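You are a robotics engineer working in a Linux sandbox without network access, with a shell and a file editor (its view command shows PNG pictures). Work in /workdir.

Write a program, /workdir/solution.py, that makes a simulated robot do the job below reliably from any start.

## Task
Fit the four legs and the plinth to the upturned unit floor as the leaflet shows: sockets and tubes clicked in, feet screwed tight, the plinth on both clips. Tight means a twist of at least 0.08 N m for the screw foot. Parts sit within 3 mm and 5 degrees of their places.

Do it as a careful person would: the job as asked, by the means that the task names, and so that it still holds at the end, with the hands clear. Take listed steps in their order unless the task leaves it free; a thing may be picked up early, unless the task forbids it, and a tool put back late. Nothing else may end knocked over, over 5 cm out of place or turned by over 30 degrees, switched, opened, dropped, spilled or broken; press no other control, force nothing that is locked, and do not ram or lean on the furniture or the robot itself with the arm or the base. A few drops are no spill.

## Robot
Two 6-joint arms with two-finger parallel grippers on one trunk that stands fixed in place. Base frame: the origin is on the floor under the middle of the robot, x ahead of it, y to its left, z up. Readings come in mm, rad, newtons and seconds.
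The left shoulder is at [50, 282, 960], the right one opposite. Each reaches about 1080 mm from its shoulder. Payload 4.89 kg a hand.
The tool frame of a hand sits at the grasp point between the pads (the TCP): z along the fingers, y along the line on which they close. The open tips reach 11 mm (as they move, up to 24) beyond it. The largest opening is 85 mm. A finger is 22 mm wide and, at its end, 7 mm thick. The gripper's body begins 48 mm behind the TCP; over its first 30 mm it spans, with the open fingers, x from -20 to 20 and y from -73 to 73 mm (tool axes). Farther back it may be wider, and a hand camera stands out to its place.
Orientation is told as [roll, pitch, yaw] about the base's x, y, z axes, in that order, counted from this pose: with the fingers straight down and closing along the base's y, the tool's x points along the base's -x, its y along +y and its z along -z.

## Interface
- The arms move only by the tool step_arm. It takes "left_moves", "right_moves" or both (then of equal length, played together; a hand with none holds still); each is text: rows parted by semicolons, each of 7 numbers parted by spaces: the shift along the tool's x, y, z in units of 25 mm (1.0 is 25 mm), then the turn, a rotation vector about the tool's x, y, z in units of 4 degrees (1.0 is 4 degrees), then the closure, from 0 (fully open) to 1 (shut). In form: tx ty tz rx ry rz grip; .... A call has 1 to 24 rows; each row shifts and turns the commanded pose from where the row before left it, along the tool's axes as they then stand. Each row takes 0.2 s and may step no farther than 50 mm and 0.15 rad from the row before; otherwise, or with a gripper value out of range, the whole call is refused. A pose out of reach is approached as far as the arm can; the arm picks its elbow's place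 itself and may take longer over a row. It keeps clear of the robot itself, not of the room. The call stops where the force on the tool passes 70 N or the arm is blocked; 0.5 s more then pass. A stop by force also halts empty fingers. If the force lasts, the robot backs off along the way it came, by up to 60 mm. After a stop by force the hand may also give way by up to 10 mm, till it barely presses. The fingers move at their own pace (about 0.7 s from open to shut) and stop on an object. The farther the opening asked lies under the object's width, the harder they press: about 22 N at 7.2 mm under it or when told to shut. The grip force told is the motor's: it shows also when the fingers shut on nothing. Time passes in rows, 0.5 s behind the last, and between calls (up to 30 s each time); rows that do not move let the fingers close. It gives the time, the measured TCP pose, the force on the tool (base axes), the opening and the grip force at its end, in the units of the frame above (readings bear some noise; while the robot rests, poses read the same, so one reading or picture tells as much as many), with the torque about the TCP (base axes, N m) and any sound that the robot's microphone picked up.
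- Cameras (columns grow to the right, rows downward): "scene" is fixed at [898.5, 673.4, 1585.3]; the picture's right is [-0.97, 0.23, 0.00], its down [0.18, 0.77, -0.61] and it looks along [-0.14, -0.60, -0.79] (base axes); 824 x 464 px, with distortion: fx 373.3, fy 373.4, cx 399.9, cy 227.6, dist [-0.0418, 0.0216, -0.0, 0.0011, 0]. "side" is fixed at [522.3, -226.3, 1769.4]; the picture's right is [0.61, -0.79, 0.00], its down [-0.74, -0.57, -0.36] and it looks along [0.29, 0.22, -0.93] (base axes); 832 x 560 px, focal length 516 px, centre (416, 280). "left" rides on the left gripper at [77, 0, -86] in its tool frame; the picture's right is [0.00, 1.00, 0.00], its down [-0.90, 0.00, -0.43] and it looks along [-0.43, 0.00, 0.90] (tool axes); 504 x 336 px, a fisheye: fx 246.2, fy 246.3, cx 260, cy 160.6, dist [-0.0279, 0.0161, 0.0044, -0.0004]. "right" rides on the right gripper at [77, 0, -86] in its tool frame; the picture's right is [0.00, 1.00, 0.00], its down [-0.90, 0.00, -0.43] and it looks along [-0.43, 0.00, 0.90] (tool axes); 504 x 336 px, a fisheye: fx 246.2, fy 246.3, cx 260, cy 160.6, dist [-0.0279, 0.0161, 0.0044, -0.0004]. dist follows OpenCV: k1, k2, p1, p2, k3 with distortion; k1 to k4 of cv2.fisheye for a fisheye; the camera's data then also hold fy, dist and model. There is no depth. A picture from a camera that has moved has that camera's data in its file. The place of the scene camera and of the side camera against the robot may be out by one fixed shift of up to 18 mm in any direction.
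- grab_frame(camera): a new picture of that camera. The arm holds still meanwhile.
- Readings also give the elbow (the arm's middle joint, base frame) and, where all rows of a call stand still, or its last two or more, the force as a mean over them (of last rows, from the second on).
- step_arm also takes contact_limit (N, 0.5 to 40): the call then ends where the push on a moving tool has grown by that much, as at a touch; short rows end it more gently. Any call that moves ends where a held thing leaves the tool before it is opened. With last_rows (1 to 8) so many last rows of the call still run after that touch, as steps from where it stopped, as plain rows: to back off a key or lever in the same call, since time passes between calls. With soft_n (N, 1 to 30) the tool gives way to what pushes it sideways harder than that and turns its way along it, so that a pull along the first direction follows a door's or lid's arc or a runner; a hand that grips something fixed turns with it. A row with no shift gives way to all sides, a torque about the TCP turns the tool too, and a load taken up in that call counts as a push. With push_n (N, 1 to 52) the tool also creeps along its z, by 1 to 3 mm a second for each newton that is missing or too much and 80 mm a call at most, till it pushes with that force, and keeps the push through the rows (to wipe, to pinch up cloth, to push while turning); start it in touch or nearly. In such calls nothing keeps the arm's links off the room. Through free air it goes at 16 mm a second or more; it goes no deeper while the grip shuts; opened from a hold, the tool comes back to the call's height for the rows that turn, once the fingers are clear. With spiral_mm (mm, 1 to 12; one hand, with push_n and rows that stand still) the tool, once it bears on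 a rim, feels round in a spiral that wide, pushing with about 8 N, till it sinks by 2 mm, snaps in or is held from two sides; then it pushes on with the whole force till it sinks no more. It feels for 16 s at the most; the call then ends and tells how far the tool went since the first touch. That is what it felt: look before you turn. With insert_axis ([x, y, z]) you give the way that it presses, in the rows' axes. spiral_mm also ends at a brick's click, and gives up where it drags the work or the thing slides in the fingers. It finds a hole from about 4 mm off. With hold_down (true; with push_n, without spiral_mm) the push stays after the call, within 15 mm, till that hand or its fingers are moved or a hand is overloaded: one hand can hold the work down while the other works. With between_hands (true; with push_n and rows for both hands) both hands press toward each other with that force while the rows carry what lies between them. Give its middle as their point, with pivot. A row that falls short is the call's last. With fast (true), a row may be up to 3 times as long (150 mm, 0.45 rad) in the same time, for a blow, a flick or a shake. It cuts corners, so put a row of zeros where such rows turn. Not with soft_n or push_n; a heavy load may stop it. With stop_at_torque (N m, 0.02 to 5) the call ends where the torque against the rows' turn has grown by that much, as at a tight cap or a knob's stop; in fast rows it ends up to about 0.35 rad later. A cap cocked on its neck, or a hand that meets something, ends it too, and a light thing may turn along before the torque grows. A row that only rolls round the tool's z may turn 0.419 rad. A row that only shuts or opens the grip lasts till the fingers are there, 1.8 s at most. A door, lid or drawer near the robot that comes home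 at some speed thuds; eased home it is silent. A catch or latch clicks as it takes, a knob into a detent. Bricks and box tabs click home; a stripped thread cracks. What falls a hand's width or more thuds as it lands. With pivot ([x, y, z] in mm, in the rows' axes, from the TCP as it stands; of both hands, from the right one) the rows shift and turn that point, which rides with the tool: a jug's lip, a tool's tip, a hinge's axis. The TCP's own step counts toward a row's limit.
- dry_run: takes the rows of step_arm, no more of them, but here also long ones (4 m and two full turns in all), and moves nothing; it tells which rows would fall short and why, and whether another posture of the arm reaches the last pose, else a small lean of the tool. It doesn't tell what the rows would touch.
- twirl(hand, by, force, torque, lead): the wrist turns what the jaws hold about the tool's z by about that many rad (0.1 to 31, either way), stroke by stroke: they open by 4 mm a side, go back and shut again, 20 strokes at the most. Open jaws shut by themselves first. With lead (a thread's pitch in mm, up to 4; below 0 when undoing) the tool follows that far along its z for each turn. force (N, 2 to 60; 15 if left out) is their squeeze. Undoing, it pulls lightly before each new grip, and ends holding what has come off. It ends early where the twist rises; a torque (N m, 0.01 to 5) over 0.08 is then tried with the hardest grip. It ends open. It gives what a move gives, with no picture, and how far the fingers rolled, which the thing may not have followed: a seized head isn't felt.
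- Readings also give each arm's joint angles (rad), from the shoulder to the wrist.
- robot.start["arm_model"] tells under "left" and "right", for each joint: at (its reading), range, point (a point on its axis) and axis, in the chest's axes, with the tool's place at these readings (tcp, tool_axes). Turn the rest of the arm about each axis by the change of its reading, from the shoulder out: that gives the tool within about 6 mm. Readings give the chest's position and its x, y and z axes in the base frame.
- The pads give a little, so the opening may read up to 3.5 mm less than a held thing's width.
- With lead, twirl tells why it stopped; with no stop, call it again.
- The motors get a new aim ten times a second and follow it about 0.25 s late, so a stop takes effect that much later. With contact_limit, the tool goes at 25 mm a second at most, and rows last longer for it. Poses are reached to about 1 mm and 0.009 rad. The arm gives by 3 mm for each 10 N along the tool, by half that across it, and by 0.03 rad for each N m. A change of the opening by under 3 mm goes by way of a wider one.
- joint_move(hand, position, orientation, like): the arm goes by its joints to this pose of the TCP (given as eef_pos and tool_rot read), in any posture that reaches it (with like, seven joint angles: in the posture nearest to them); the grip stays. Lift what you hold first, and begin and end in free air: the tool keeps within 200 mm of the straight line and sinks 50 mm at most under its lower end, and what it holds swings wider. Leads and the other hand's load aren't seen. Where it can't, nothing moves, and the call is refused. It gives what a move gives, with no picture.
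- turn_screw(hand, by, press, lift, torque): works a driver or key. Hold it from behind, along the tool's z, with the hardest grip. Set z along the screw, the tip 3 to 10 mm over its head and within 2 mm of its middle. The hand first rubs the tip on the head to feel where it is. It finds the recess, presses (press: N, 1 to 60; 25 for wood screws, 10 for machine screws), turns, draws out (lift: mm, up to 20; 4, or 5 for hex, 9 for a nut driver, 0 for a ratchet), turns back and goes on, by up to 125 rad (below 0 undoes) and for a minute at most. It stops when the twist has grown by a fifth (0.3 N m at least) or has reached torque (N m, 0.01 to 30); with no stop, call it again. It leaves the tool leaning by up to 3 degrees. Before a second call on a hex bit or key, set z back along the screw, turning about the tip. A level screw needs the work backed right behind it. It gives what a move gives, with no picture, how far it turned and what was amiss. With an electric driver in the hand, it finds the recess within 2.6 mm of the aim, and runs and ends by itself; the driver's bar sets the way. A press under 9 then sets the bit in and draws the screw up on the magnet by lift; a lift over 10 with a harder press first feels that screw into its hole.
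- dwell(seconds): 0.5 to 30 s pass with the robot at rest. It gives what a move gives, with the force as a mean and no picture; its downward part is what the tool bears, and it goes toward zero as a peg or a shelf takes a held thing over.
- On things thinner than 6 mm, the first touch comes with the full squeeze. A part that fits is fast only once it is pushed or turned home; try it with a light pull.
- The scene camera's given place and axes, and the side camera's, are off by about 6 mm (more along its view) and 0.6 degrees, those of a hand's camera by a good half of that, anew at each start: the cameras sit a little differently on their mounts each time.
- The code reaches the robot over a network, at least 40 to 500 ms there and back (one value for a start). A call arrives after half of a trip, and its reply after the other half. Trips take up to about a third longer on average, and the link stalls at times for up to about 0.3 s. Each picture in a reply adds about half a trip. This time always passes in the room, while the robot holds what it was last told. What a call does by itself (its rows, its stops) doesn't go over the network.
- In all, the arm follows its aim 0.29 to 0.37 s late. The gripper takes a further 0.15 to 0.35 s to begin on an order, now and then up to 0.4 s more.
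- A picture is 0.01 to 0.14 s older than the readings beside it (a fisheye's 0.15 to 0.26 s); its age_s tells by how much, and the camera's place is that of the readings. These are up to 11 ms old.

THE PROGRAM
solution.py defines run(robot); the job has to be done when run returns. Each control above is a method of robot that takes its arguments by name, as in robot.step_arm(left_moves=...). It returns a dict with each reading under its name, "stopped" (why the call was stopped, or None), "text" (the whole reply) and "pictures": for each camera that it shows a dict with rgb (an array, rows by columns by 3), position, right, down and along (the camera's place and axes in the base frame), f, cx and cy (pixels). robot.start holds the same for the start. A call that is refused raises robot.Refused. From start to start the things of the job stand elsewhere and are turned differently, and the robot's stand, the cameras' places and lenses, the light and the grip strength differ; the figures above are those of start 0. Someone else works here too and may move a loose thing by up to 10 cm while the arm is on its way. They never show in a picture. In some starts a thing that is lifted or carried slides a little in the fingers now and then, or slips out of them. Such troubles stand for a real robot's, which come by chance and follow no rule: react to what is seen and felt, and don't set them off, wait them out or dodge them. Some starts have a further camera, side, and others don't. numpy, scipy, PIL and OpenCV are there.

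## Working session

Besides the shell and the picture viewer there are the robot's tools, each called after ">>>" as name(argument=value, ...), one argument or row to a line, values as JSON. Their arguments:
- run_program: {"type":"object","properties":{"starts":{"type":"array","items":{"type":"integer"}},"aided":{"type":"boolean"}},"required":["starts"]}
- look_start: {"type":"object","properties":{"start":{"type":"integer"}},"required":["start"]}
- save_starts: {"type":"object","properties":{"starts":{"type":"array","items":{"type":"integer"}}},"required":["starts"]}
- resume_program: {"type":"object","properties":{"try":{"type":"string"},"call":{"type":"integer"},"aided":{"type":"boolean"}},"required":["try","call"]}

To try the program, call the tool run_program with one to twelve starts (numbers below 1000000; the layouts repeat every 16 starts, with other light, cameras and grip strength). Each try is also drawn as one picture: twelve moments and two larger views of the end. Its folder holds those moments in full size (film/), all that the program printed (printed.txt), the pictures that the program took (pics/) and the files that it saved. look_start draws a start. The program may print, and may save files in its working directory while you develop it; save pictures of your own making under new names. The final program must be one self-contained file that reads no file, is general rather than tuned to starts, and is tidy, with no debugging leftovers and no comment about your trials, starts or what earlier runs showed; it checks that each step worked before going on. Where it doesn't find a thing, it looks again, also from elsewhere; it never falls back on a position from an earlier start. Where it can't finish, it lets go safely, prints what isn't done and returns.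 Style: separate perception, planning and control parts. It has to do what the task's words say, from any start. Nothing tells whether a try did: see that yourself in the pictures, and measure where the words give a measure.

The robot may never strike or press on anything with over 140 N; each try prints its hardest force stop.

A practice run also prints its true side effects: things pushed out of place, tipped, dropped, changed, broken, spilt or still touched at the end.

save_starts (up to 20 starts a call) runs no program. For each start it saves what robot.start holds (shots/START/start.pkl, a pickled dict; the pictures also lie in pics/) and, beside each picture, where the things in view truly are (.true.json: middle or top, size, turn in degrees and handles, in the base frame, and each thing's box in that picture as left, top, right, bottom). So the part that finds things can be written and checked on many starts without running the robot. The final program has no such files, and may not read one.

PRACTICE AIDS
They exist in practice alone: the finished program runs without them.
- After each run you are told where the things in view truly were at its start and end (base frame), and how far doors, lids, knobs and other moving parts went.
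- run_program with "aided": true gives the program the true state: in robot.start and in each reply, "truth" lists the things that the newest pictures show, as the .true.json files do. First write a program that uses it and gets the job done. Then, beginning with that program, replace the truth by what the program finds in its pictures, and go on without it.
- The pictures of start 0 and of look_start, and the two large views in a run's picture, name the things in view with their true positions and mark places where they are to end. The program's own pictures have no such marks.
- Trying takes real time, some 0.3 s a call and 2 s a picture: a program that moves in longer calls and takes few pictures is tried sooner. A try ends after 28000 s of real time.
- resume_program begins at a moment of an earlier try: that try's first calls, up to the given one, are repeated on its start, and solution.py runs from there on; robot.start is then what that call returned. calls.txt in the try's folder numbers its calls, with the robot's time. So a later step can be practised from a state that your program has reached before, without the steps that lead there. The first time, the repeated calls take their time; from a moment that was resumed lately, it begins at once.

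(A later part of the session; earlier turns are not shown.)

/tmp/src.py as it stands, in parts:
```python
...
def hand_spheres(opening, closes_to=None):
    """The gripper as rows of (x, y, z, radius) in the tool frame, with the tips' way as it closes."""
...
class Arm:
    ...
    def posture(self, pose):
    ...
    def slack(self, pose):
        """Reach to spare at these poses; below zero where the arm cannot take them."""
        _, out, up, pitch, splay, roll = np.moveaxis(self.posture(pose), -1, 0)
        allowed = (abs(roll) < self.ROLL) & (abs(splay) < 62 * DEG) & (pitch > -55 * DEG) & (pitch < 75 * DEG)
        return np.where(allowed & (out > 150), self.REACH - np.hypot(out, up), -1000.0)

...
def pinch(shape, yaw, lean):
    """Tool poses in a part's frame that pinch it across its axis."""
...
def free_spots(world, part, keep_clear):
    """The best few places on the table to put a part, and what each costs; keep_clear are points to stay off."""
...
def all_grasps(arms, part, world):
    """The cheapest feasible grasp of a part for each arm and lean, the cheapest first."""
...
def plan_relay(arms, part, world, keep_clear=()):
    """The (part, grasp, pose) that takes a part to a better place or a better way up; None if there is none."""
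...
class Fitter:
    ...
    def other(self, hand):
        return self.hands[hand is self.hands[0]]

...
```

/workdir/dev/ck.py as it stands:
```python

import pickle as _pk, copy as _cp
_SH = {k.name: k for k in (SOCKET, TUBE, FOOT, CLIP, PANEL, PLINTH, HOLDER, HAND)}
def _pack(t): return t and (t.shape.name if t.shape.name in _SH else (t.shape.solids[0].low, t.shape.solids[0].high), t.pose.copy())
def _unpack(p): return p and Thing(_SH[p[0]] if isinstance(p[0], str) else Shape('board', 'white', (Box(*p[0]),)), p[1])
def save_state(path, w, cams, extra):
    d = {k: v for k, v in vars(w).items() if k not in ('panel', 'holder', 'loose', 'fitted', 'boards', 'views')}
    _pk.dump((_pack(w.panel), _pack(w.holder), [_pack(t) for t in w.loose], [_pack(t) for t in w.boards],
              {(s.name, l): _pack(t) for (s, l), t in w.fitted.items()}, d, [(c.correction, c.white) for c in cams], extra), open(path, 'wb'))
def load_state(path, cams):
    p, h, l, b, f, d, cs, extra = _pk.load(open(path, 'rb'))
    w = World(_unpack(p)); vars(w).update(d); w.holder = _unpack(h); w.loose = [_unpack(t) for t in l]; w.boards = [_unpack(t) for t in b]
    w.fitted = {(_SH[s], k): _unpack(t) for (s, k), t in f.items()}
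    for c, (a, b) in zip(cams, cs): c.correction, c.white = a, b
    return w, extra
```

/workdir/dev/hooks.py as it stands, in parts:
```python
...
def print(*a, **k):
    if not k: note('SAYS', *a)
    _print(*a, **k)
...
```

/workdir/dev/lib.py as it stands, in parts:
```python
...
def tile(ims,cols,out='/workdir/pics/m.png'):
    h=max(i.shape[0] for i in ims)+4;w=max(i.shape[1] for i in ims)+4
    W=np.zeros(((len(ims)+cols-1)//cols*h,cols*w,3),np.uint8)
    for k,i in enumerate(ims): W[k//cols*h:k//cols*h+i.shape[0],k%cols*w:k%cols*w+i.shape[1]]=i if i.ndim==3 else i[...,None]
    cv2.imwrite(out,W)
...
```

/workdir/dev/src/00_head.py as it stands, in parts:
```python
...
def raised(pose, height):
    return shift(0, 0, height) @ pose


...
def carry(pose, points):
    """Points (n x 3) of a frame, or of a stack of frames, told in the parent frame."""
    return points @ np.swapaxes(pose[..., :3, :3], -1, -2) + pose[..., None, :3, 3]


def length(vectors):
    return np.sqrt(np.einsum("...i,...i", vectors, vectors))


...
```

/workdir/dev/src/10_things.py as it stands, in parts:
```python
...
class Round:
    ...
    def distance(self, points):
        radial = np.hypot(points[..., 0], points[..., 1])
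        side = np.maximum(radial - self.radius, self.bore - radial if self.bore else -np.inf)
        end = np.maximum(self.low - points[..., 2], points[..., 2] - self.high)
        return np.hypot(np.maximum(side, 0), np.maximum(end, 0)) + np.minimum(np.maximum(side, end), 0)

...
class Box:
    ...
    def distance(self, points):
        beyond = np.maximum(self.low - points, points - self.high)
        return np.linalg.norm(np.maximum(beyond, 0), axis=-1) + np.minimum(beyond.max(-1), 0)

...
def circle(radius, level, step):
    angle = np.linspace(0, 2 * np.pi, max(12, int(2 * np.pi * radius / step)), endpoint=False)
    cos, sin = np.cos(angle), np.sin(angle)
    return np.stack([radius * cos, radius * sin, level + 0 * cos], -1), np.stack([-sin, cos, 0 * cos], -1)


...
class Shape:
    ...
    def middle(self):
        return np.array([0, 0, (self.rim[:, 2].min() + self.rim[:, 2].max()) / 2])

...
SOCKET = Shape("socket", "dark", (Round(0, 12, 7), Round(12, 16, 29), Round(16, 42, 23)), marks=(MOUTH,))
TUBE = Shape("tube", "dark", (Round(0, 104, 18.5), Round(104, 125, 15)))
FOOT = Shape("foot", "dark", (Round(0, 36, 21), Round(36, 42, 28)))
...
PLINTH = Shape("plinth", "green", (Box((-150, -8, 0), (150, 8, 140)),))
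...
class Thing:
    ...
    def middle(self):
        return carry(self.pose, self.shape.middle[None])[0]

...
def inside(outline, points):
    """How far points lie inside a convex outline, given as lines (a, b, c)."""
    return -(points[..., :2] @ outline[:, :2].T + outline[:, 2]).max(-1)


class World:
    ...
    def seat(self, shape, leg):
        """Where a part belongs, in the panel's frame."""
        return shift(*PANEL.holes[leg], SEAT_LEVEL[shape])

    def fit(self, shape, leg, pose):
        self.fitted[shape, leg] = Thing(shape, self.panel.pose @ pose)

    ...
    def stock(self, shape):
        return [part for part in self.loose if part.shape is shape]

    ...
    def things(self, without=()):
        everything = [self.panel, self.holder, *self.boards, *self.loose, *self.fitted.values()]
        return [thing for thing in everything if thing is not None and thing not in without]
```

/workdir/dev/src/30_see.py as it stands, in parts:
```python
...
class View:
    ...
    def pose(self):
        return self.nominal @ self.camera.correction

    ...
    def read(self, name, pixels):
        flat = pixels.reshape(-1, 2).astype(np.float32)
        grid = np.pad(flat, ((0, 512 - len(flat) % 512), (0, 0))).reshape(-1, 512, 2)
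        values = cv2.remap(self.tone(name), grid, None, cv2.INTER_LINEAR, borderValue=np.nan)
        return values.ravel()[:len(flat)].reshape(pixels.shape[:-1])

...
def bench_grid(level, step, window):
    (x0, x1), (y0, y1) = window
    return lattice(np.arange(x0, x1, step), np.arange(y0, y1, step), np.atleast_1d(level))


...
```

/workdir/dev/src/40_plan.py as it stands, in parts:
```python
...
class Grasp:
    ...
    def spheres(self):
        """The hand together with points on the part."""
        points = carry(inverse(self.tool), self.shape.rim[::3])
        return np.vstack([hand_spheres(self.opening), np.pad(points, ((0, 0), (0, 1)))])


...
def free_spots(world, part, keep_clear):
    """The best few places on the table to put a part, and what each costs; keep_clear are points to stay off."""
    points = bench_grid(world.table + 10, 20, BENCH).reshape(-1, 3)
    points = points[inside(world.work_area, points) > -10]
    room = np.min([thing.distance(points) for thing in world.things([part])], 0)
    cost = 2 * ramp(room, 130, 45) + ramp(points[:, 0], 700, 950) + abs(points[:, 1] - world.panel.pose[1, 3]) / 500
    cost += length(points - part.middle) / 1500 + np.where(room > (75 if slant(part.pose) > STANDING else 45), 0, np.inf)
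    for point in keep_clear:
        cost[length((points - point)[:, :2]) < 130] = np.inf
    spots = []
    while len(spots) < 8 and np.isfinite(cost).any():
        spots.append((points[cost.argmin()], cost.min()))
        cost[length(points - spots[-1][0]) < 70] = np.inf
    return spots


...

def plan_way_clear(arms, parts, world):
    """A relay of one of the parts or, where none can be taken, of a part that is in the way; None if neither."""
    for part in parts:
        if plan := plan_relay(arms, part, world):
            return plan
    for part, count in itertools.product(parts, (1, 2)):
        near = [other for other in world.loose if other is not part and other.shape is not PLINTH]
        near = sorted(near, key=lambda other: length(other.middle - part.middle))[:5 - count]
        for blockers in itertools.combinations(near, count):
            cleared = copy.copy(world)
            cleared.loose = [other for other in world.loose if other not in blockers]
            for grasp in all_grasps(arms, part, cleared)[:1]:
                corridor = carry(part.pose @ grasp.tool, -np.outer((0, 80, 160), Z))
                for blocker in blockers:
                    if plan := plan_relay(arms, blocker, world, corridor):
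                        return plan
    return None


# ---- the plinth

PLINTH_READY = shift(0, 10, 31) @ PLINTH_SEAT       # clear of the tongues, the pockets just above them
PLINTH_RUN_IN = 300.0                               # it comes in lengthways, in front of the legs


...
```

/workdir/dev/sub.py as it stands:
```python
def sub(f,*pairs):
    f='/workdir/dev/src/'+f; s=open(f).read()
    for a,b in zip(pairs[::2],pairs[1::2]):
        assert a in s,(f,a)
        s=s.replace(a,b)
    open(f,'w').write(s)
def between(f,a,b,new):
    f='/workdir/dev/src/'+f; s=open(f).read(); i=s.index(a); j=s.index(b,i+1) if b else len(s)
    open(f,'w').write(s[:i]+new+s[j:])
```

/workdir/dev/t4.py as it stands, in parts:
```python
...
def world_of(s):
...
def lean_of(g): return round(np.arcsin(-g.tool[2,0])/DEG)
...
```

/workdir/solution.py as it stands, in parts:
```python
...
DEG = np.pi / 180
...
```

```bash
cd /workdir; sed -n 331,650p dev/src/30_see.py; cat dev/t4.py; cat dev/sub.py
```

```text
def bench_grid(level, step, window):
    (x0, x1), (y0, y1) = window
    return lattice(np.arange(x0, x1, step), np.arange(y0, y1, step), np.atleast_1d(level))


def find_table(views, level):
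    """The wooden top round the work, as the lines (a, b, c) of its convex outline."""
    points = bench_grid(level, 10, BENCH)[:, :, 0]
    wood = ndimage.binary_opening(consensus(views, "wood", points) > 0.75, np.ones((3, 3)))
    labels, _ = ndimage.label(ndimage.binary_dilation(wood, iterations=5))
    top = wood & (labels == 1 + np.bincount(labels[wood])[1:].argmax())
    return ConvexHull(points[top][:, :2]).equations


def find_plinth(views, table):
    """The plinth standing on its long edge, its pockets toward its own -y, as a list of one or none."""
    points = bench_grid(table + 130, 5, BENCH)[:, :, 0]
    labels, count = ndimage.label(consensus(views, "green", points) > 0.7)
    if not count:
        return []
    ridge = points[labels == 1 + np.bincount(labels.ravel())[1:].argmax()]
    along = np.linalg.svd(ridge - ridge.mean(0), full_matrices=False)[2][0]
    plinth = Thing(PLINTH, shift(*ridge.mean(0)[:2], table + 6) @ turn(Z, np.arctan2(along[1], along[0])))
    plinth.views = best_views(views, plinth, 10)
    moved, agreement = fit([plinth], plinth.views, [], (30, 30, 5, 0, 0, 0.2), (25, 15, 8, 4, 3))
    poses = moved @ plinth.pose @ turn(Z, [0, np.pi])
    pockets = np.array([[x, -16, POCKET_LEVEL + 11] for x in (-105, -95, -85, 85, 95, 105)])
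    shade = [consensus(views, "black", carry(pose, pockets), [Thing(PLINTH, pose)]).mean() for pose in poses]
    plinth.pose = poses[np.argmax(shade)]
    return [plinth] if agreement > 0.5 else []


def find_holder(views, world):
    """The block with four holes in which some sockets come; None if there is none to be seen."""
    points = bench_grid(world.table + 18, 2.5, BENCH)[:, :, 0]
    shade = consensus(views, "black", points)
    spots = ndimage.uniform_filter(shade, 3) - ndimage.maximum_filter(shade, footprint=np.pad(np.zeros((13, 13)), 1, constant_values=1))
    holes = list(points[(spots > 0.3) & (spots == ndimage.maximum_filter(spots, 9))])
    holes += [part.pose[:3, 3] for part in world.loose if part.shape is SOCKET and part.pose[2, 3] > world.table + 3]
    holes, pattern, best, most = np.reshape(holes, (-1, 3))[:, :2], np.pad(HOLDER.holes, ((0, 0), (0, 1))), None, 2
    for a, b in itertools.permutations(holes, 2):
        if abs(length(b - a) - 90) < 6:
            pose = shift(*(a + b) / 2, world.table + 18) @ turn(Z, np.arctan2(*(b - a)[::-1])) @ shift(0, 45, 0)
            matches = np.sum(cKDTree(holes).query(carry(pose, pattern)[:, :2])[0] < 7)
            if matches > most:
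                best, most = pose, matches
    return None if best is None else Thing(HOLDER, best)


def textured_points(views):
    """Points in space that two views show with the same look."""
    sift, features, points = cv2.SIFT_create(contrastThreshold=0.03), [], [np.zeros((0, 3))]
    for view in views:
        marks, looks = sift.detectAndCompute(cv2.cvtColor(view.rgb, cv2.COLOR_RGB2GRAY), view.free)
        if len(marks) > 1:
            features.append((view.eye, view.rays(np.array([mark.pt for mark in marks])), unit(np.sqrt(looks))))
    for (eye_a, rays_a, looks_a), (eye_b, rays_b, looks_b) in itertools.combinations(features, 2):
        on_line = abs(unit(np.cross(rays_a, eye_b - eye_a)) @ rays_b.T) < 0.005
        alike = looks_a @ looks_b.T * on_line
        match = alike.argmax(1)
        a, b = rays_a, rays_b[match]
        normal = np.cross(a, b)
        depth = np.sum(np.cross(eye_b - eye_a, b) * normal, 1) / (np.sum(normal ** 2, 1) + 1e-9)
        good = (alike.max(1) > 0.9) & (length(normal) > 0.2) & (depth > 100) & (depth < 900)
        points.append(eye_a + (a * depth[:, None])[good])
    return np.vstack(points)


def find_boards(views, world):
    """Printed boards that stand on the bench, such as the leaflet, as boxes to keep clear of."""
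    points = textured_points(views)
    points = points[(points[:, 2] > world.table + 40) & (points[:, 2] < world.table + 360)]
    for thing in world.things():
        points = points[thing.distance(points) > 15]
    boards, random = [], np.random.default_rng(0)
    while len(points) > 40:
        tree = cKDTree(points)
        seeds = points[random.integers(len(points), size=600)]
        pairs = points[np.take_along_axis(tree.query(seeds, 40)[1], random.integers(10, 40, size=(600, 2)), 1)]
        normals = unit(np.cross(pairs[:, 0] - seeds, pairs[:, 1] - seeds))
        offsets = points - seeds[:, None]
        near = (abs(np.sum(offsets * normals[:, None], -1)) < 5) & (length(offsets) < 300)
        sheet = near[np.argmax(near.sum(1) * (abs(normals[:, 2]) < 0.8) * (length(normals) > 0.5))]
        if sheet.sum() < 40:
            break
        for _ in range(3):
            middle = points[sheet].mean(0)
            normal = np.linalg.svd(points[sheet] - middle, full_matrices=False)[2][2]
            sheet = (abs((points - middle) @ normal) < 6) & (cKDTree(points[sheet]).query(points)[0] < 60)
        normal *= np.sign(normal[2])
        level = unit(np.cross(Z, normal))
        pose = frame(np.column_stack([level, np.cross(normal, level), normal]), middle)
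        low, high = np.percentile(carry(inverse(pose), points[sheet]), (1, 99), axis=0)
        foot = (world.table - middle[2]) / max(pose[2, 1], 0.3)
        box = Box((low[0] - 35, foot, -150), (high[0] + 35, high[1] + 35, 3))
        boards.append(Thing(Shape("board", "white", (box,)), pose))
        points = points[(boards[-1].distance(points) > 20) & ~sheet]
    return boards


# How each part can come to rest: (tilt from upright, turns about its own axis).
RESTS = {
    SOCKET: ((0, (0,)), (27, (0,)), (103, (0,)), (180, (0,))),
    TUBE: ((0, (0,)), (90, (0,))),
    FOOT: ((0, (0,)), (79, (0,)), (180, (0,))),
    CLIP: ((0, (0,)), (165, (90,)), (90, (-35, 35, 145, 215))),
}
STANDING = 45 * DEG             # a part tilted farther has fallen over
VOXEL = 5.0


@cache
def resting_poses(shape):
    """Ways for a part to rest on level ground, its middle over the origin: (pose, tilt, stencil)."""
    ways = []
    for tilt, rolls in RESTS[shape]:
        headings = np.arange(0, 360, 24) if tilt % 180 or shape is CLIP else [0]
        for yaw, roll in itertools.product(headings, rolls):
            pose = turn(Z, yaw * DEG) @ turn(Y, tilt * DEG) @ turn(Z, roll * DEG) @ shift(*-shape.middle)
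            pose[2, 3] -= carry(pose, shape.rim)[:, 2].min()
            ways.append((pose, tilt * DEG, stencil(Thing(shape, pose))))
    return ways


def stencil(thing):
    """Some voxels inside a thing and some close around it."""
    high = np.minimum(abs(carry(thing.pose, thing.shape.rim)).max(0) / VOXEL + 3, (16, 16, 30)).astype(int)
    cells = lattice(np.arange(-high[0], high[0] + 1), np.arange(-high[1], high[1] + 1), np.arange(high[2]))
    depth = thing.distance((cells + 0.5 * Z) * VOXEL)
    sheltered = np.flip(np.maximum.accumulate(np.flip(depth < 0, 2), 2), 2)
    random = np.random.default_rng(0)
    groups = cells[depth < (0 if thing.shape is CLIP else -2)], cells[(depth > 5) & (depth < 12) & ~sheltered]
    return [random.permutation(group)[:70] for group in groups]


def propose(shapes, views, world, window, screens, fallen):
    """Guesses (score, thing, tilt) where the views agree on a part's colour, best first."""
    points = bench_grid(world.table + VOXEL * (np.arange(36) + 0.5), VOXEL, np.array(window) + (-80, 80))
    tone, volume = shapes[0].tone, np.zeros(points.shape[:-1], np.float32)
    seeds = consensus(views, tone, points[:, :, [2, 6]], screens).max(-1) > 0.7
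    seeds &= inside(world.table_outline, points[:, :, 0]) > -40
    for known in (*world.loose, *world.fitted.values()):
        seeds &= known.distance(points[:, :, 4]) > 4
    inner = (slice(16, -16),) * 2
    seeds = ndimage.binary_opening(seeds, np.ones((2, 2)) if tone == "dark" else np.ones((1, 1)))
    near = ndimage.binary_dilation(seeds, iterations=4)
    volume[near] = consensus(views, tone, points[near], screens)
    spots = np.argwhere(ndimage.binary_dilation(seeds, iterations=3)[inner]) + 16
    starts, strides = np.ravel_multi_index((*spots.T, 0), volume.shape), np.array(volume.strides) // 4
    raised = np.max([thing.distance(points[tuple(spots.T)][:, 2]) < 5 for thing in (world.panel, world.holder) if thing], 0)
    guesses = []
    for shape in shapes:
        for pose, tilt, voxels in resting_poses(shape):
            if tilt > STANDING and not fallen:
                continue
            inside, around = (cells @ strides for cells in voxels)
            for level in (0, 1, 4) if shape is SOCKET and tilt == 0 else (0, 4):
                cells = (starts + level)[:, None]
                score = volume.ravel()[cells + inside].mean(1) - 0.7 * volume.ravel()[cells + around].mean(1)
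                score = np.where(raised | (level < 4), score, 0)
                while len(score) and score.max() > 0.42:
                    spot = spots[score.argmax()]
                    place = shift(*points[spot[0], spot[1], 0, :2], world.table + level * VOXEL) @ pose
                    guesses.append((score.max(), Thing(shape, place), tilt))
                    score[length(spots - spot) < 7] = 0
    return sorted(guesses, key=lambda guess: -guess[0])


def likeness(part, views, others):
    """How well the colours within a part's outline suit it, from 0 to 1."""
    core = carry(part.pose, part.shape.rim[::3] * (0.8, 0.8, 0.8) + 0.2 * part.shape.middle)
    if part.shape is CLIP:
        core = carry(part.pose, np.vstack([circle(21, 7, 8)[0], [[0, 30, 5], [0, 35.5, 14]]]))
    screens = [other for other in others if other.shape.tone != part.shape.tone]
    values = np.array([view.sample(part.shape.tone, core, screens) for view in views])
    fill = np.nansum(values) / max(np.isfinite(values).sum(), 1)
    facing = [view for view in views if unit(view.eye - part.middle) @ part.pose[:3, 2] > 0.6]
    if part.shape in (SOCKET, FOOT) and facing:
        top = np.nanmedian([view.sample("r", carry(part.pose, circle(9, 42, 5)[0])) for view in facing])
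        fill *= 0.5 if (top > 0.28) != (part.shape is FOOT) else 1
    return fill


def settle(part, views, others, spans=(9, 5, 3, 2)):
    """Fits a loose part to the views; returns how well it suits them, from 0 to 1."""
    upright = abs(part.pose[2, 2]) > 0.999
    spread = (10, 10, 3, 0.03, 0.03, 0.4) if upright else (10, 10, 3, 0.3, 0.3, 0.3)
    moved, agreement = fit([part], views, others, spread, spans)
    part.pose = moved @ part.pose
    return agreement * likeness(part, views, others)


def is_supported(part, world):
    """Whether a part's lowest point is on the table, on a board or down a hole of one."""
    lowest = carry(part.pose, part.shape.rim)[:, 2].min() - world.table
    levels = (1, 6, 19) if part.shape is SOCKET else (1, 19)
    return min(abs(lowest - level) for level in levels) < 4.5


def find_parts(shapes, views, world, window, fallen=False):
    """Parts of these shapes (all of one tone) within the window that the world does not yet know."""
    screens = world.stock(PLINTH) + world.boards
    guesses, found = propose(shapes, views, world, window, screens, fallen), []
    while guesses:
        centre = guesses[0][1].middle
        rivals = {}
        for score, part, tilt in guesses:
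            if length((part.middle - centre)[:2]) < 22 and score > guesses[0][0] - 0.2:
                rivals.setdefault((part.shape, tilt), []).append(part)
        others, chosen = world.things() + found, best_views(views, guesses[0][1], 7)
        others = [other for other in others if other.distance(centre[None])[0] < 200]
        trials = [trial for group in rivals.values() for trial in group[:3]]
        rough = np.array([settle(part, chosen[:5], others, (9, 6, 4)) for part in trials])
        trials = [trials[index] for index in np.argsort(-rough)[:4] if rough[index] > max(rough.max() - 0.2, 0.25)]
        for part in trials:
            merit = settle(part, chosen, others, (6, 3, 2)) - 0.08 * (slant(part.pose) > STANDING)
            part.views, part.merit = chosen, merit * is_supported(part, world)
        part = max(trials, key=lambda part: part.merit, default=None)
        if part and part.merit > 0.4 and all(other.distance(part.middle[None])[0] > 2 for other in others):
            found.append(part)
            guesses = [guess for guess in guesses if part.distance(guess[1].middle[None])[0] > 14]
        guesses = [guess for guess in guesses if length((guess[1].middle - centre)[:2]) >= 22]
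    return sorted(found, key=lambda part: -part.merit)


# ---- second looks

def around(place, reach):
    return tuple((middle - reach, middle + reach) for middle in place[:2])


def share_in_view(thing, view, others):
    screens = [other for other in others if not other.shape.holes]
    return np.isfinite(view.sample("r", carry(thing.pose, thing.shape.rim[::5]), screens)).mean()


def follow_part(part, view, world):
    """Refines a loose part's place with a new view; False if the view doesn't have it there."""
    others = world.things([part])
    if share_in_view(part, view, others) < 0.3:
        return True
    moved, agreement = fit([part], [view], others, (6, 6, 0, 0, 0, 0.2), (7, 4, 3, 2))
    now = Thing(part.shape, moved @ part.pose)
    if agreement < 0.4 or likeness(now, [view], others) < 0.5 or length(now.middle - part.middle) > 6:
        return False
    if length(now.middle - part.middle) > 3:
        part.pose, part.views = now.pose, []
    part.views = [view] + part.views[:7]
    tilt = 0.1 if slant(part.pose) > 5 * DEG and len(part.views) > 1 else 0
    part.pose = fit([part], part.views, others, (3, 3, 1, tilt, tilt, 0.1), (3, 2))[0] @ part.pose
    return True


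def gone_parts(view, world, place, reach):
    """The loose parts near a place that this view ought to show but doesn't."""
    near = [part for part in world.loose if length((part.middle - place)[:2]) < reach]
    return [part for part in near if share_in_view(part, view, world.things([part])) > 0.7
            and likeness(part, [view], world.things([part])) < 0.3]


def follow_panel(views, world, screens=()):
    """Corrects the place of the panel and of what is on it; False if the views don't have it near there.

    A single view is less exact than the several that it was found from, so it only tells of a clear shift.
    """
    others = world.things([world.panel]) + list(screens)
    moved, agreement = fit([world.panel], views, others, (4, 4, 0, 0, 0, 0.02), (8, 5, 3, 2))
    holes = carry(world.panel.pose, np.pad(PANEL.holes, ((0, 0), (0, 1))))
    if agreement > 0.5 and length(carry(moved, holes) - holes).max() > (2.5 if len(views) < 3 else 0.7):
        world.move_panel(moved)
    return agreement > 0.5


def seek_panel(views, world):
    """Finds the panel again after it has been shifted and turned a little; False if that fails."""
    pose = world.panel.pose
    points = bench_grid(pose[2, 3], 5, around(pose[:3, 3], 340))[:, :, 0]
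    bright, cells = np.float32(consensus(views, "white", points) > 0.6), 5 * lattice(*[np.arange(-43, 44)] * 2, [0])[:, :, 0]
    guesses = []
    for yaw in heading(pose) + np.arange(-45, 46, 3) * DEG:
        gap = Thing(PANEL, turn(Z, yaw)).distance(cells - 9 * Z)
        score = cv2.matchTemplate(bright, np.float32((gap < 0) - 2.0 * (gap > 0) * (gap < 15)), cv2.TM_CCORR)
        spot = np.add(np.unravel_index(score.argmax(), score.shape), 43)
        guesses.append((score.max(), shift(*points[tuple(spot)]) @ turn(Z, yaw)))
    world.move_panel(max(guesses, key=lambda guess: guess[0])[1] @ inverse(pose))
    if follow_panel(views, world) and follow_panel(views, world):
        return True
    world.move_panel(pose @ inverse(world.panel.pose))
    return False


def find_on_leg(shape, leg, views, world):
    """A part of this shape as the views show it on the leg, at or a little above its seat; None if they don't."""
    seat = world.panel.pose @ world.seat(shape, leg)
    others = world.things([world.fitted.get((shape, leg))])
    part = Thing(shape, raised(seat, 5 * (shape is FOOT)), views)
    if shape is CLIP:
        part.pose, agreement = find_tongue(part, views, others)
    else:
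        moved, agreement = fit([part], views, others, (1.5, 1.5, 4, 0.01, 0.01, 0), (9, 6, 4, 3))
        part.pose = moved @ part.pose
    part.merit = agreement * likeness(part, views, others)
    return part if part.merit > 0.35 else None


def follow_held(part, tool, views, others):
    """A held part's pose once it is fitted to the views, allowing for a slide between the pads."""
    moved, agreement = fit([part], views, others, (0.8, 0.1, 0.8, 0.001, 0.015, 0.001), (7, 4, 3, 2), tool)
    return moved @ part.pose if agreement > 0.4 else part.pose


def find_tongue(clip, views, others):
    """The pose of a clip on its leg, whichever way it faces, and the share of its outline that agrees."""
    poses = clip.pose @ turn(Z, np.arange(0, 360, 6) * DEG)
    tongue = lattice((-8, 0, 8), (35.5,), (6, 14, 22)).reshape(-1, 3)
    turned = Thing(CLIP, poses[consensus(views, "orange", carry(poses, tongue), others).mean(1).argmax()])
    moved, agreement = fit([turned], views, others, (0.5, 0.5, 1, 0, 0, 0.2), (6, 4, 3, 2))
    return moved @ turned.pose, agreement
exec(open('/workdir/dev/lib.py').read())
import os
def world_of(s):
    f=f'/tmp/world{s}.pkl'
    if not os.path.exists(f):
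        views,T,st,p,a=calibrated(s); w=World(p); w.table_outline=find_table(views,w.table)
        w.loose+=find_plinth(views,w.table); w.boards=find_boards(views,w)
        w.loose+=find_parts((SOCKET,TUBE,FOOT),views,w,BENCH); w.loose+=find_parts((CLIP,),views,w,BENCH); w.holder=find_holder(views,w)
        pickle.dump((p.pose,w.table_outline,w.loose[0].pose,[(b.shape.solids[0].low,b.shape.solids[0].high,b.pose) for b in w.boards],[(t.shape.name,t.pose) for t in w.loose[1:]],w.holder.pose,st),open(f,'wb'))
    p,o,pl,b,l,h,st=pickle.load(open(f,'rb'))
    w=World(Thing(PANEL,p)); w.table_outline=o; w.boards=[Thing(Shape('board','white',(Box(a,c),)),q) for a,c,q in b]
    w.loose=[Thing({k.name:k for k in STOCK}[n],q) for n,q in l]+[Thing(PLINTH,pl)]; w.holder=Thing(HOLDER,h)
    w.work_area=ConvexHull([t.middle[:2] for t in w.loose if t.shape is not PLINTH]).equations
    arms=[Arm(n,st) for n in ('left','right')]
    for a,b in zip(arms,arms[::-1]): a.place=a.parking; a.partner=b.bulk(b.parking)
    return w,arms
def lean_of(g): return round(np.arcsin(-g.tool[2,0])/DEG)
if __name__=='__main__':
  for s in [int(a) for a in sys.argv[1:]] or STARTS:
    w,arms=world_of(s); out=[]; t0=time.time()
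    for shape in (SOCKET,TUBE,CLIP,FOOT):
        for _ in range(3*(shape is TUBE)):
            d=plan_drag(arms,w)
            if d:
                P=dragged(w.panel.pose,d[0],[d[2]/10]*10)[-1]; w.move_panel(P@inverse(w.panel.pose)); c=inverse(w.first_place)@P
                out.append(f'DRAG{d[0]}{d[1].hand.name[0]}{d[2][:2].round()}->{length(c[:3,3]):.0f}mm,{heading(c)/DEG:.0f}deg')
            else: break
        legs=sorted(FRONT_LEGS if shape is CLIP else range(4),key=lambda l:-(w.panel.pose@w.seat(shape,l))[0,3])
        for leg in legs:
            for _ in range(4):
                r=plan_fitting(arms,w.stock(shape),leg,w)
                if r: break
                q=plan_way_clear(arms,w.stock(shape),w)
                if not q: break
                out.append(f'RELAY {q[0].shape.name}{q[0].middle[:2].round()}->{q[2][:2,3].round()}'); q[0].pose=q[2]
            if r is None: out.append(f'NONE-{shape.name}{leg}'); w.loose.remove(w.stock(shape)[0])
            else:
                p,g=r; w.loose.remove(p); m=w.panel.pose@plan_mount(g,leg,w)@g.tool
                a=g.hand; st=a.pulled_in(raised(p.pose@g.tool,50)); en=a.pulled_in(raised(m,ENTRY[shape]+30))
                try: path=plan_travel(a,st,en,g.spheres,w); hi=max(q[2,3] for q in path)
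                except Failure: hi=-1
                if g.cost>2+2*(shape is CLIP) or hi<0: out.append(f"{shape.name[0]}{a.name[0]}{lean_of(g):+d}:{g.cost:.1f}{'n' if g.room<10 else ''}{'!' if hi<0 else ''}")
            w.fit(shape,leg,w.seat(shape,leg))
            if shape is FOOT:
                try: k=plan_strokes(arms,leg,w); out+=[f"({k.hand.name[0]}{k.lean/DEG:.0f},{(k.first-k.last)/DEG:.0f})"]*bool(k.lean)
                except Failure: out.append('(NOSCREW)')
    pl=w.stock(PLINTH)[0]; g=plan_plinth(arms,pl,w); w.loose=[]
    if g:
        out.append(f'P{lean_of(g)}:{g.cost:.1f}')
        try: r=plan_run_in(g,w); plan_travel(g.hand,raised(pl.pose@g.tool,45),r[0],g.spheres,w)
        except Failure as e: out.append(str(e))
    else: out.append('NOPLINTH')
    print(s,f'{time.time()-t0:.0f}s',' '.join(out).replace('array',''))
def sub(f,*pairs):
    f='/workdir/dev/src/'+f; s=open(f).read()
    for a,b in zip(pairs[::2],pairs[1::2]):
        assert a in s,(f,a)
        s=s.replace(a,b)
    open(f,'w').write(s)
def between(f,a,b,new):
    f='/workdir/dev/src/'+f; s=open(f).read(); i=s.index(a); j=s.index(b,i+1) if b else len(s)
    open(f,'w').write(s[:i]+new+s[j:])
```

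View /workdir/start0/pics/000_side.png

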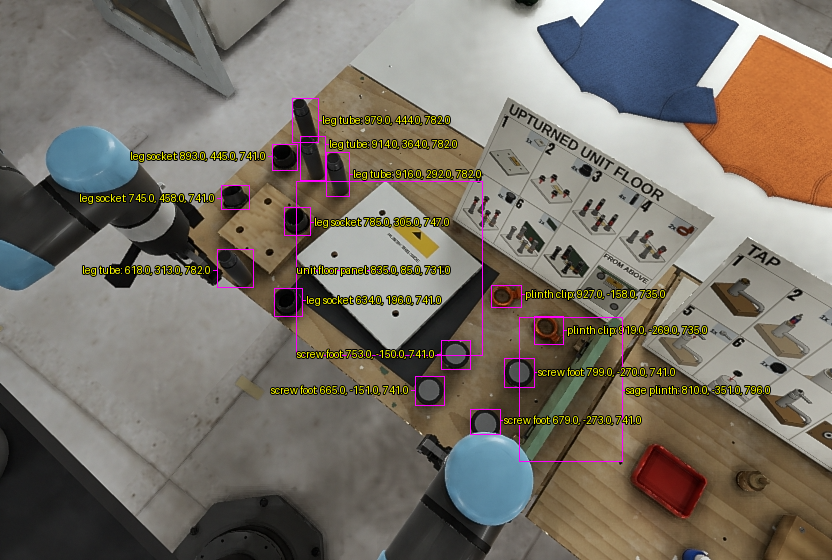

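```bash
cd /workdir; cat dev/lib.py | head -70; ls /tmp/world*.pkl; ls shots shots/14 shots/14/pics shots/9/pics; ls runs | tail -30
```

```text
import glob,pickle,sys,time,warnings
warnings.simplefilter('ignore')
exec(compile(''.join(open(f).read() for f in sorted(glob.glob('/workdir/dev/src/*.py'))),'src','exec'))
open('/tmp/src.py','w').write(''.join(open(f).read() for f in sorted(glob.glob('/workdir/dev/src/*.py'))))
np.set_printoptions(precision=1,suppress=True,linewidth=170)
def old_survey(d):
    cams={'L':Camera(),'R':Camera()}
    views=[View(pickle.load(open(f'{d}/{h}{k}.pkl','rb'))[0],cams[h],85) for k in range(9) for h in 'LR']
    T=pickle.load(open(f'{d}/truth.pkl','rb')); return views,T
def draw(view,things,scale=2,crop=None,tone=None,others=(),span=3):
    im=view.rgb[...,::-1] if tone is None else np.repeat((np.clip(view.tone(tone),0,1)*255).astype(np.uint8)[...,None],3,2)
    im=(255*(im/255.)**.75).astype(np.uint8); im[view.free==0]=im[view.free==0]//2+np.array([60,0,0],np.uint8)
    im=cv2.resize(im,None,fx=scale,fy=scale,interpolation=cv2.INTER_CUBIC)
    for t in things:
        e=find_edges(view,t,[o for o in list(things)+list(others) if o is not t],span,edge_tone(t.shape,span))
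        for u,o in zip(view.project(e.points),e.offset):
            cv2.circle(im,tuple(np.round((u+.5)*scale-.5).astype(int)),1,(0,255,0) if abs(o)<.8 else (0,0,255),-1)
    if crop is not None: im=im[max(0,int(crop[1]*scale)):int(crop[3]*scale),max(0,int(crop[0]*scale)):int(crop[2]*scale)]
    return im
def tile(ims,cols,out='/workdir/pics/m.png'):
    h=max(i.shape[0] for i in ims)+4;w=max(i.shape[1] for i in ims)+4
    W=np.zeros(((len(ims)+cols-1)//cols*h,cols*w,3),np.uint8)
    for k,i in enumerate(ims): W[k//cols*h:k//cols*h+i.shape[0],k%cols*w:k%cols*w+i.shape[1]]=i if i.ndim==3 else i[...,None]
    cv2.imwrite(out,W)
STARTS=[0,1,2,3,4,6,7,8,9,10,13,14]
def survey_data(s):
    log,T,st=pickle.load(open(f'/workdir/runs/010_start{s}/survey.pkl','rb'))
    cams={'left':Camera(),'right':Camera()}
    seen={}
    for t in T:
        if t: seen[(t['name'],tuple(t['centre']))]=t
    return [View(p,cams[h],w) for h,p,w in log],list(seen.values()),st
def calibrated(s):
    views,T,st=survey_data(s); p=find_panel(views[:14]); balance_white(views,p); a=calibrate(views,p); return views,T,st,p,a
def compare(parts,T):
    out=[]; left=list(parts)
    for t in T:
        n=[k for k in ('socket','tube','foot','clip') if k in t['name']]
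        if not n: continue
        def c(p): return carry(p.pose,np.array([[0,7,15.]]))[0] if p.shape is CLIP else p.middle
        p=min(left,key=lambda p:np.linalg.norm(c(p)-t['centre']),default=None)
        if p is None or np.linalg.norm(c(p)-t['centre'])>25: out.append(f"MISS {n[0]} {t['centre']} T{t['tilt']}"); continue
        left.remove(p); e=c(p)-t['centre']; dt=slant(p.pose)/DEG-t['tilt']; dy=wrap(heading(p.pose)-t['yaw']*DEG)/DEG if p.shape is CLIP and t['tilt']<5 else 0
        if p.shape.name!=n[0] or np.linalg.norm(e)>2.5 or abs(dt)>4 or abs(dy)>4 or p.merit<.6: out.append(f"{n[0]}{'' if p.shape.name==n[0] else '->'+p.shape.name} {[int(x) for x in t['centre']]} T{t['tilt']} e{e.round(1)} dt{dt:.0f} dy{dy:.0f} m{p.merit:.2f}")
    return out+[f'EXTRA {p.shape.name} {p.middle.round()} T{slant(p.pose)/DEG:.0f} m{p.merit:.2f}' for p in left]
import json,os,re
def run_views(d,openings={}):
    """call number -> View, cameras calibrated from the run's survey"""
    cams={'left':Camera(),'right':Camera()}; V={}
    calls=[int(l.split()[0]) for l in open(f'/workdir/runs/{d}/calls.txt') if 'grab_frame' in l]
    files=sorted([f for f in glob.glob(f'/workdir/runs/{d}/pics/*.png') if int(os.path.basename(f).split('_')[0])>0],key=lambda f:int(os.path.basename(f).split('_')[0]))
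    for n,f in zip(calls[len(calls)-len(files):],files):
        h=os.path.basename(f)[:-4].split('_')[1]
        if h in cams:
            p=json.load(open(f[:-4]+'.json')); p['rgb']=cv2.imread(f)[...,::-1].copy(); V[int(n)]=(p,h)
    first=[View(p,cams[h],85) for p,h in [V[k] for k in sorted(V)[:20]]]
    p=find_panel(first[:14]); balance_white(first,p); calibrate(first,p)
    def get(n,opening=85):
        v=View(V[n][0],cams[V[n][1]],opening); v.tool=v.nominal@inverse(CAMERA_ON_TOOL); return v
    return get,first,p
def pic_views(d,cams,opening=85):
    out=[]
    for f in sorted(glob.glob(f'/workdir/runs/{d}/pics/*.png'),key=lambda f:int(os.path.basename(f).split('_')[0])):
        n,h=os.path.basename(f)[:-4].split('_')
        if h in cams and int(n)>0:
            p=json.load(open(f[:-4]+'.json')); p['rgb']=cv2.imread(f)[...,::-1].copy(); out.append(View(p,cams[h],opening))
    return out
exec(open('/workdir/dev/ck.py').read())
/tmp/world0.pkl
/tmp/world1.pkl
/tmp/world10.pkl
/tmp/world13.pkl
/tmp/world14.pkl
/tmp/world2.pkl
/tmp/world3.pkl
/tmp/world4.pkl
/tmp/world6.pkl
/tmp/world7.pkl
/tmp/world8.pkl
/tmp/world9.pkl
shots:
0
1
10
1000
1001
1002
1003
1004
1005
1006
1007
1008
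1009
1010
11
12
13
14
15
16
17
2
25
3
30
4
41
5
6
7
8
9

shots/14:
pics
start.pkl

shots/14/pics:
000_left.json
000_left.png
000_left.true.json
000_right.json
000_right.png
000_right.true.json
000_scene.json
000_scene.png
000_scene.true.json
000_side.json
000_side.png
000_side.true.json

shots/9/pics:
000_left.json
000_left.png
000_left.true.json
000_right.json
000_right.png
000_right.true.json
000_scene.json
000_scene.png
000_scene.true.json
000_side.json
000_side.png
000_side.true.json
002_start1
004_start1
005_start1
006_start1
007_start0
007_start14
007_start2
007_start9
008_start1
008_start12
008_start5
008_start9
009_start1
010_start0
010_start1
010_start10
010_start13
010_start14
010_start2
010_start3
010_start4
010_start6
010_start7
010_start8
010_start9
011_start1
011_start3
011_start7
012_start7
013_start7
```

```bash
cd /workdir; cp /tmp/world*.pkl dev/ ; cat > dev/map.py <<'E'
exec(open('/workdir/dev/t4.py').read().split("if __name__")[0])
def top(w,arms=(),extra=()):
    S=.7; im=np.full((int(900*S),int(1200*S),3),255,np.uint8)
    def px(p): return np.round(np.stack([(600-p[...,1])*S,(1300-p[...,0])*S],-1)).astype(np.int32)
    g=bench_grid(0,10,((400,1300),(-600,600))).reshape(-1,3)
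    for p in g[inside(w.table_outline,g)>0]: cv2.circle(im,tuple(px(p)),1,(150,190,220),-1)
    for t in w.things()+list(extra):
        col={'dark':(40,40,40),'white':(180,180,180),'orange':(0,120,255),'green':(0,160,0)}[t.shape.tone]
        h=cv2.convexHull(px(carry(t.pose,t.shape.rim))); cv2.polylines(im,[h],True,col,2)
        if t.shape in (SOCKET,TUBE,FOOT): cv2.putText(im,t.shape.name[0],tuple(px(t.middle)+(-4,4)),0,.45,(0,0,255))
    cv2.circle(im,tuple(px(carry(w.panel.pose,np.array([[0,117,0.]]))[0])),5,(0,200,255),-1)
    return im
if __name__=='__main__':
    tile([top(world_of(int(s))[0]) for s in sys.argv[1:]],2)
E
python dev/map.py 14 9
```

```text
(no output)
```

View /workdir/pics/m.png

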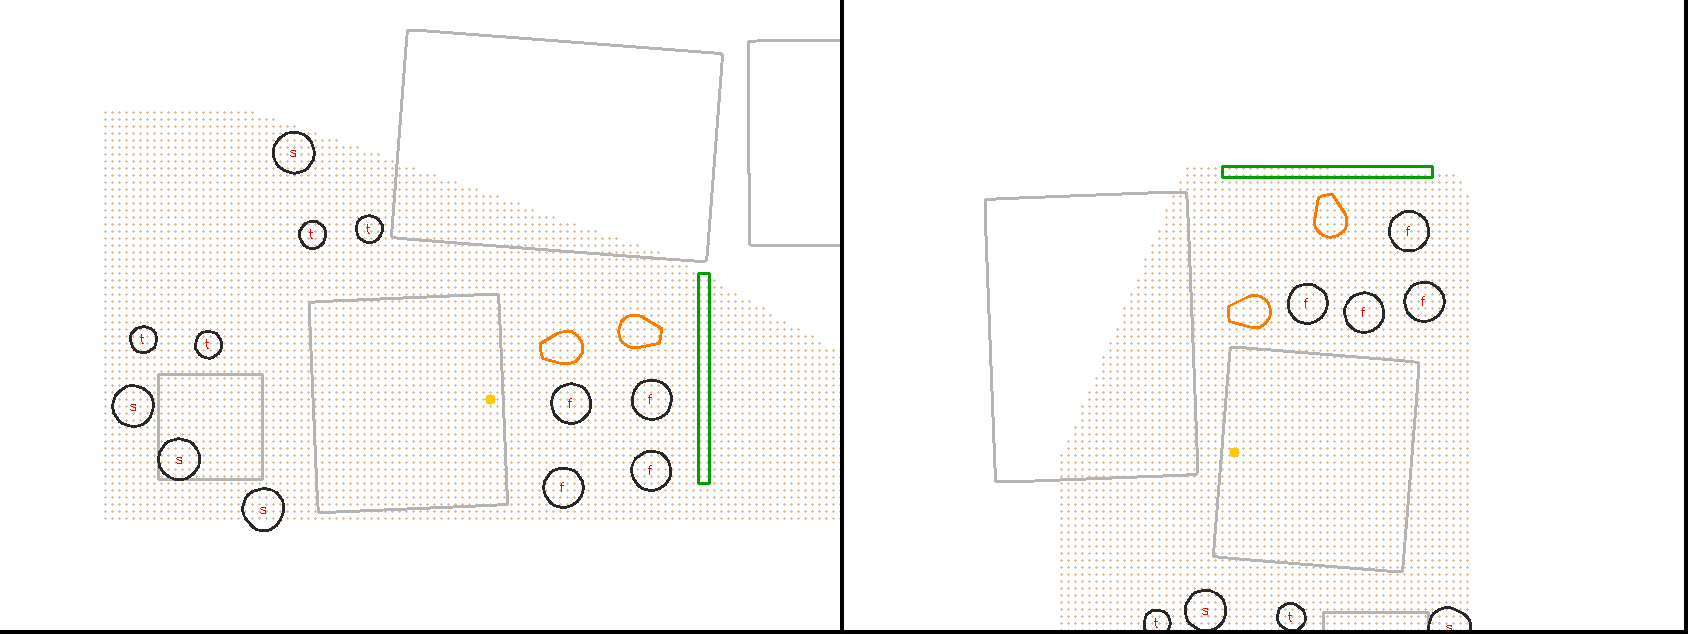

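```bash
cd /workdir; cat > /tmp/a.py <<'E'
exec(open('/workdir/dev/t4.py').read().split("if __name__")[0])
w,arms=world_of(14)
s=max(w.stock(SOCKET),key=lambda p:p.middle[0]); print(s.middle,[a.base for a in arms], w.table)
for a in arms:
  for lean in (24,32,40,48,56,64,72):
    P=s.pose@pinch(SOCKET,np.arange(0,360,5)*DEG,lean*DEG+0*np.arange(72)); sl=a.slack(P); k=sl.argmax(); print(a.name,lean,k*5,sl.max().round(), a.slack(raised(P[k],36)).round(), P[k,:3,3], a.posture(P[k]))
c=copy.copy(w); c.loose=[s]
print([(g.hand.name,lean_of(g),g.cost) for g in all_grasps(arms,s,c)])
w,arms=world_of(9); pl=w.stock(PLINTH)[0]; print(pl.pose, w.panel.pose)
E
python /tmp/a.py
```

```text
[1082.9  180.8  740.2] [array([ 59.8, 420.1, 960.1]), array([  59.8, -419.9,  960.1])] 719.7020334196781
left 24 125 -44.0 -44.0 [1080.6  181.5  761.3] [ -0.1 857.9  -9.    0.4  -0.1   0.1]
left 32 125 -19.0 -18.0 [1079.6  181.7  761.3] [ -0.1 831.9 -35.9   0.5  -0.1   0.1]
left 40 125 1.0 4.0 [1078.7  182.   760.9] [ -0.1 809.8 -66.5   0.6  -0.1   0.1]
left 48 125 15.0 19.0 [1077.8  182.2  759.9] [  -0.1  792.3 -100.2    0.8   -0.1    0.1]
left 56 125 22.0 28.0 [1077.   182.4  758.6] [  -0.1  779.7 -136.3    0.9   -0.1    0.1]
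left 64 125 22.0 29.0 [1076.4  182.5  756.8] [  -0.1  772.2 -174.2    1.1   -0.2    0.1]
left 72 125 15.0 24.0 [1075.8  182.6  754.6] [  -0.1  770.1 -213.     1.2   -0.2    0.1]
right 24 170 -179.0 -179.0 [1081.   178.9  761.3] [  0.4 992.6 -10.8   0.4   0.1  -0.1]
right 32 170 -154.0 -153.0 [1080.1  178.4  761.3] [  0.4 966.9 -38.1   0.5   0.1  -0.1]
right 40 170 -134.0 -132.0 [1079.3  177.9  760.8] [  0.4 945.3 -69.    0.7   0.1  -0.1]
right 48 170 -120.0 -117.0 [1078.5  177.5  759.9] [   0.4  928.2 -102.9    0.8    0.1   -0.1]
right 56 170 -113.0 -108.0 [1077.8  177.1  758.5] [   0.4  916.1 -139.2    0.9    0.1   -0.1]
right 64 170 -112.0 -106.0 [1077.2  176.8  756.7] [   0.4  909.2 -177.1    1.1    0.1   -0. ]
right 72 170 -119.0 -111.0 [1076.7  176.6  754.5] [   0.4  907.5 -215.9    1.2    0.2   -0. ]
[('left', 48, np.float64(2.4066243065938213)), ('left', 56, np.float64(2.6093599098765248)), ('left', -48, np.float64(2.6860279661053132)), ('left', -56, np.float64(2.8987103118693733))]
[[  -0.     1.     0.  1055.1]
 [  -1.    -0.     0.   -90.7]
 [   0.     0.     1.   724.8]
 [   0.     0.     0.     1. ]] [[  1.    0.1   0.  644.3]
 [ -0.1   1.    0.  -74.1]
 [  0.    0.    1.  739.5]
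 [  0.    0.    0.    1. ]]
```

```bash
cd /workdir; cat > /tmp/a.py <<'E'
exec(open('/workdir/dev/t4.py').read().split("if __name__")[0])
w,arms=world_of(14)
s=max(w.stock(SOCKET),key=lambda p:p.middle[0])
for k,o in enumerate([o for o in w.stock(SOCKET) if o is not s]): w.loose.remove(o); w.fit(SOCKET,k,w.seat(SOCKET,k))
T=sorted(w.stock(TUBE),key=lambda p:length(p.middle-s.middle))
for bl in ([T[0]],[T[1]],T[:2],T[:3]):
    c=copy.copy(w); c.loose=[o for o in w.loose if o not in bl]
    G=all_grasps(arms,s,c); print([(g.hand.name,lean_of(g),round(g.cost,1)) for g in G])
g=G[0]; cor=carry(s.pose@g.tool,-np.outer((0,80,160),Z)); print(cor)
for t in T[:2]:
    print(t.middle,[(g.hand.name,lean_of(g),round(g.cost,1)) for g in all_grasps(arms,t,w)])
    print(free_spots(w,t,cor)); print(plan_relay(arms,t,w,cor))
E
python /tmp/a.py
```

```text
[]
[]
[]
[]Traceback (most recent call last):
  File "/tmp/a.py", line 9, in <module>
    g=G[0]; cor=carry(s.pose@g.tool,-np.outer((0,80,160),Z)); print(cor)
      ~^^^
IndexError: list index out of range
```

```bash
cd /workdir; cat > /tmp/e.py <<'E'
exec(open('/workdir/dev/sub.py').read())
between('40_plan.py','def plan_way_clear','# ---- the plinth','''def plan_way_clear(arms, parts, world):
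    """A relay of one of the parts or, where none can be taken, of a part that is in the way; None if neither."""
    for part in parts:
        if plan := plan_relay(arms, part, world):
            return plan
    options = []
    for part in parts:
        alone = copy.copy(world)
        alone.loose = [part] + world.stock(PLINTH)
        for grasp in all_grasps(arms, part, alone):
            poses = raised(part.pose @ grasp.tool, np.array([0, 40, 80]))
            centres, radii = grasp.hand.spheres(poses, hand_spheres(grasp.opening))
            blockers = [other for other in world.loose
                        if other not in alone.loose and (other.distance(centres) - radii).min() < 8]
            low = centres[0, :, 2] - radii < world.table + 135
            options.append((len(blockers) + grasp.cost, blockers, np.column_stack([centres[0], radii])[low]))
    for _, blockers, corridor in sorted(options, key=lambda option: option[0])[:3]:
        for blocker in blockers:
            if plan := plan_relay(arms, blocker, world, corridor):
                return plan
    return None


''')
sub('40_plan.py','''keep_clear are points to stay off."""''','''keep_clear are spheres to stay off."""''',
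'''    for point in keep_clear:
        cost[length((points - point)[:, :2]) < 130] = np.inf''','''    for x, y, _, radius in keep_clear:
        cost[length(points[:, :2] - (x, y)) < radius + 45] = np.inf''')
E
python /tmp/e.py; python dev/t4.py 14
```

```text
14 20s RELAY tube[816. 396.]->[ 660. -260.] RELAY tube[965. 154.]->[920. 120.] RELAY tube[808. 303.]->[ 880. -180.] sl+48:2.6 P0:0.6
```

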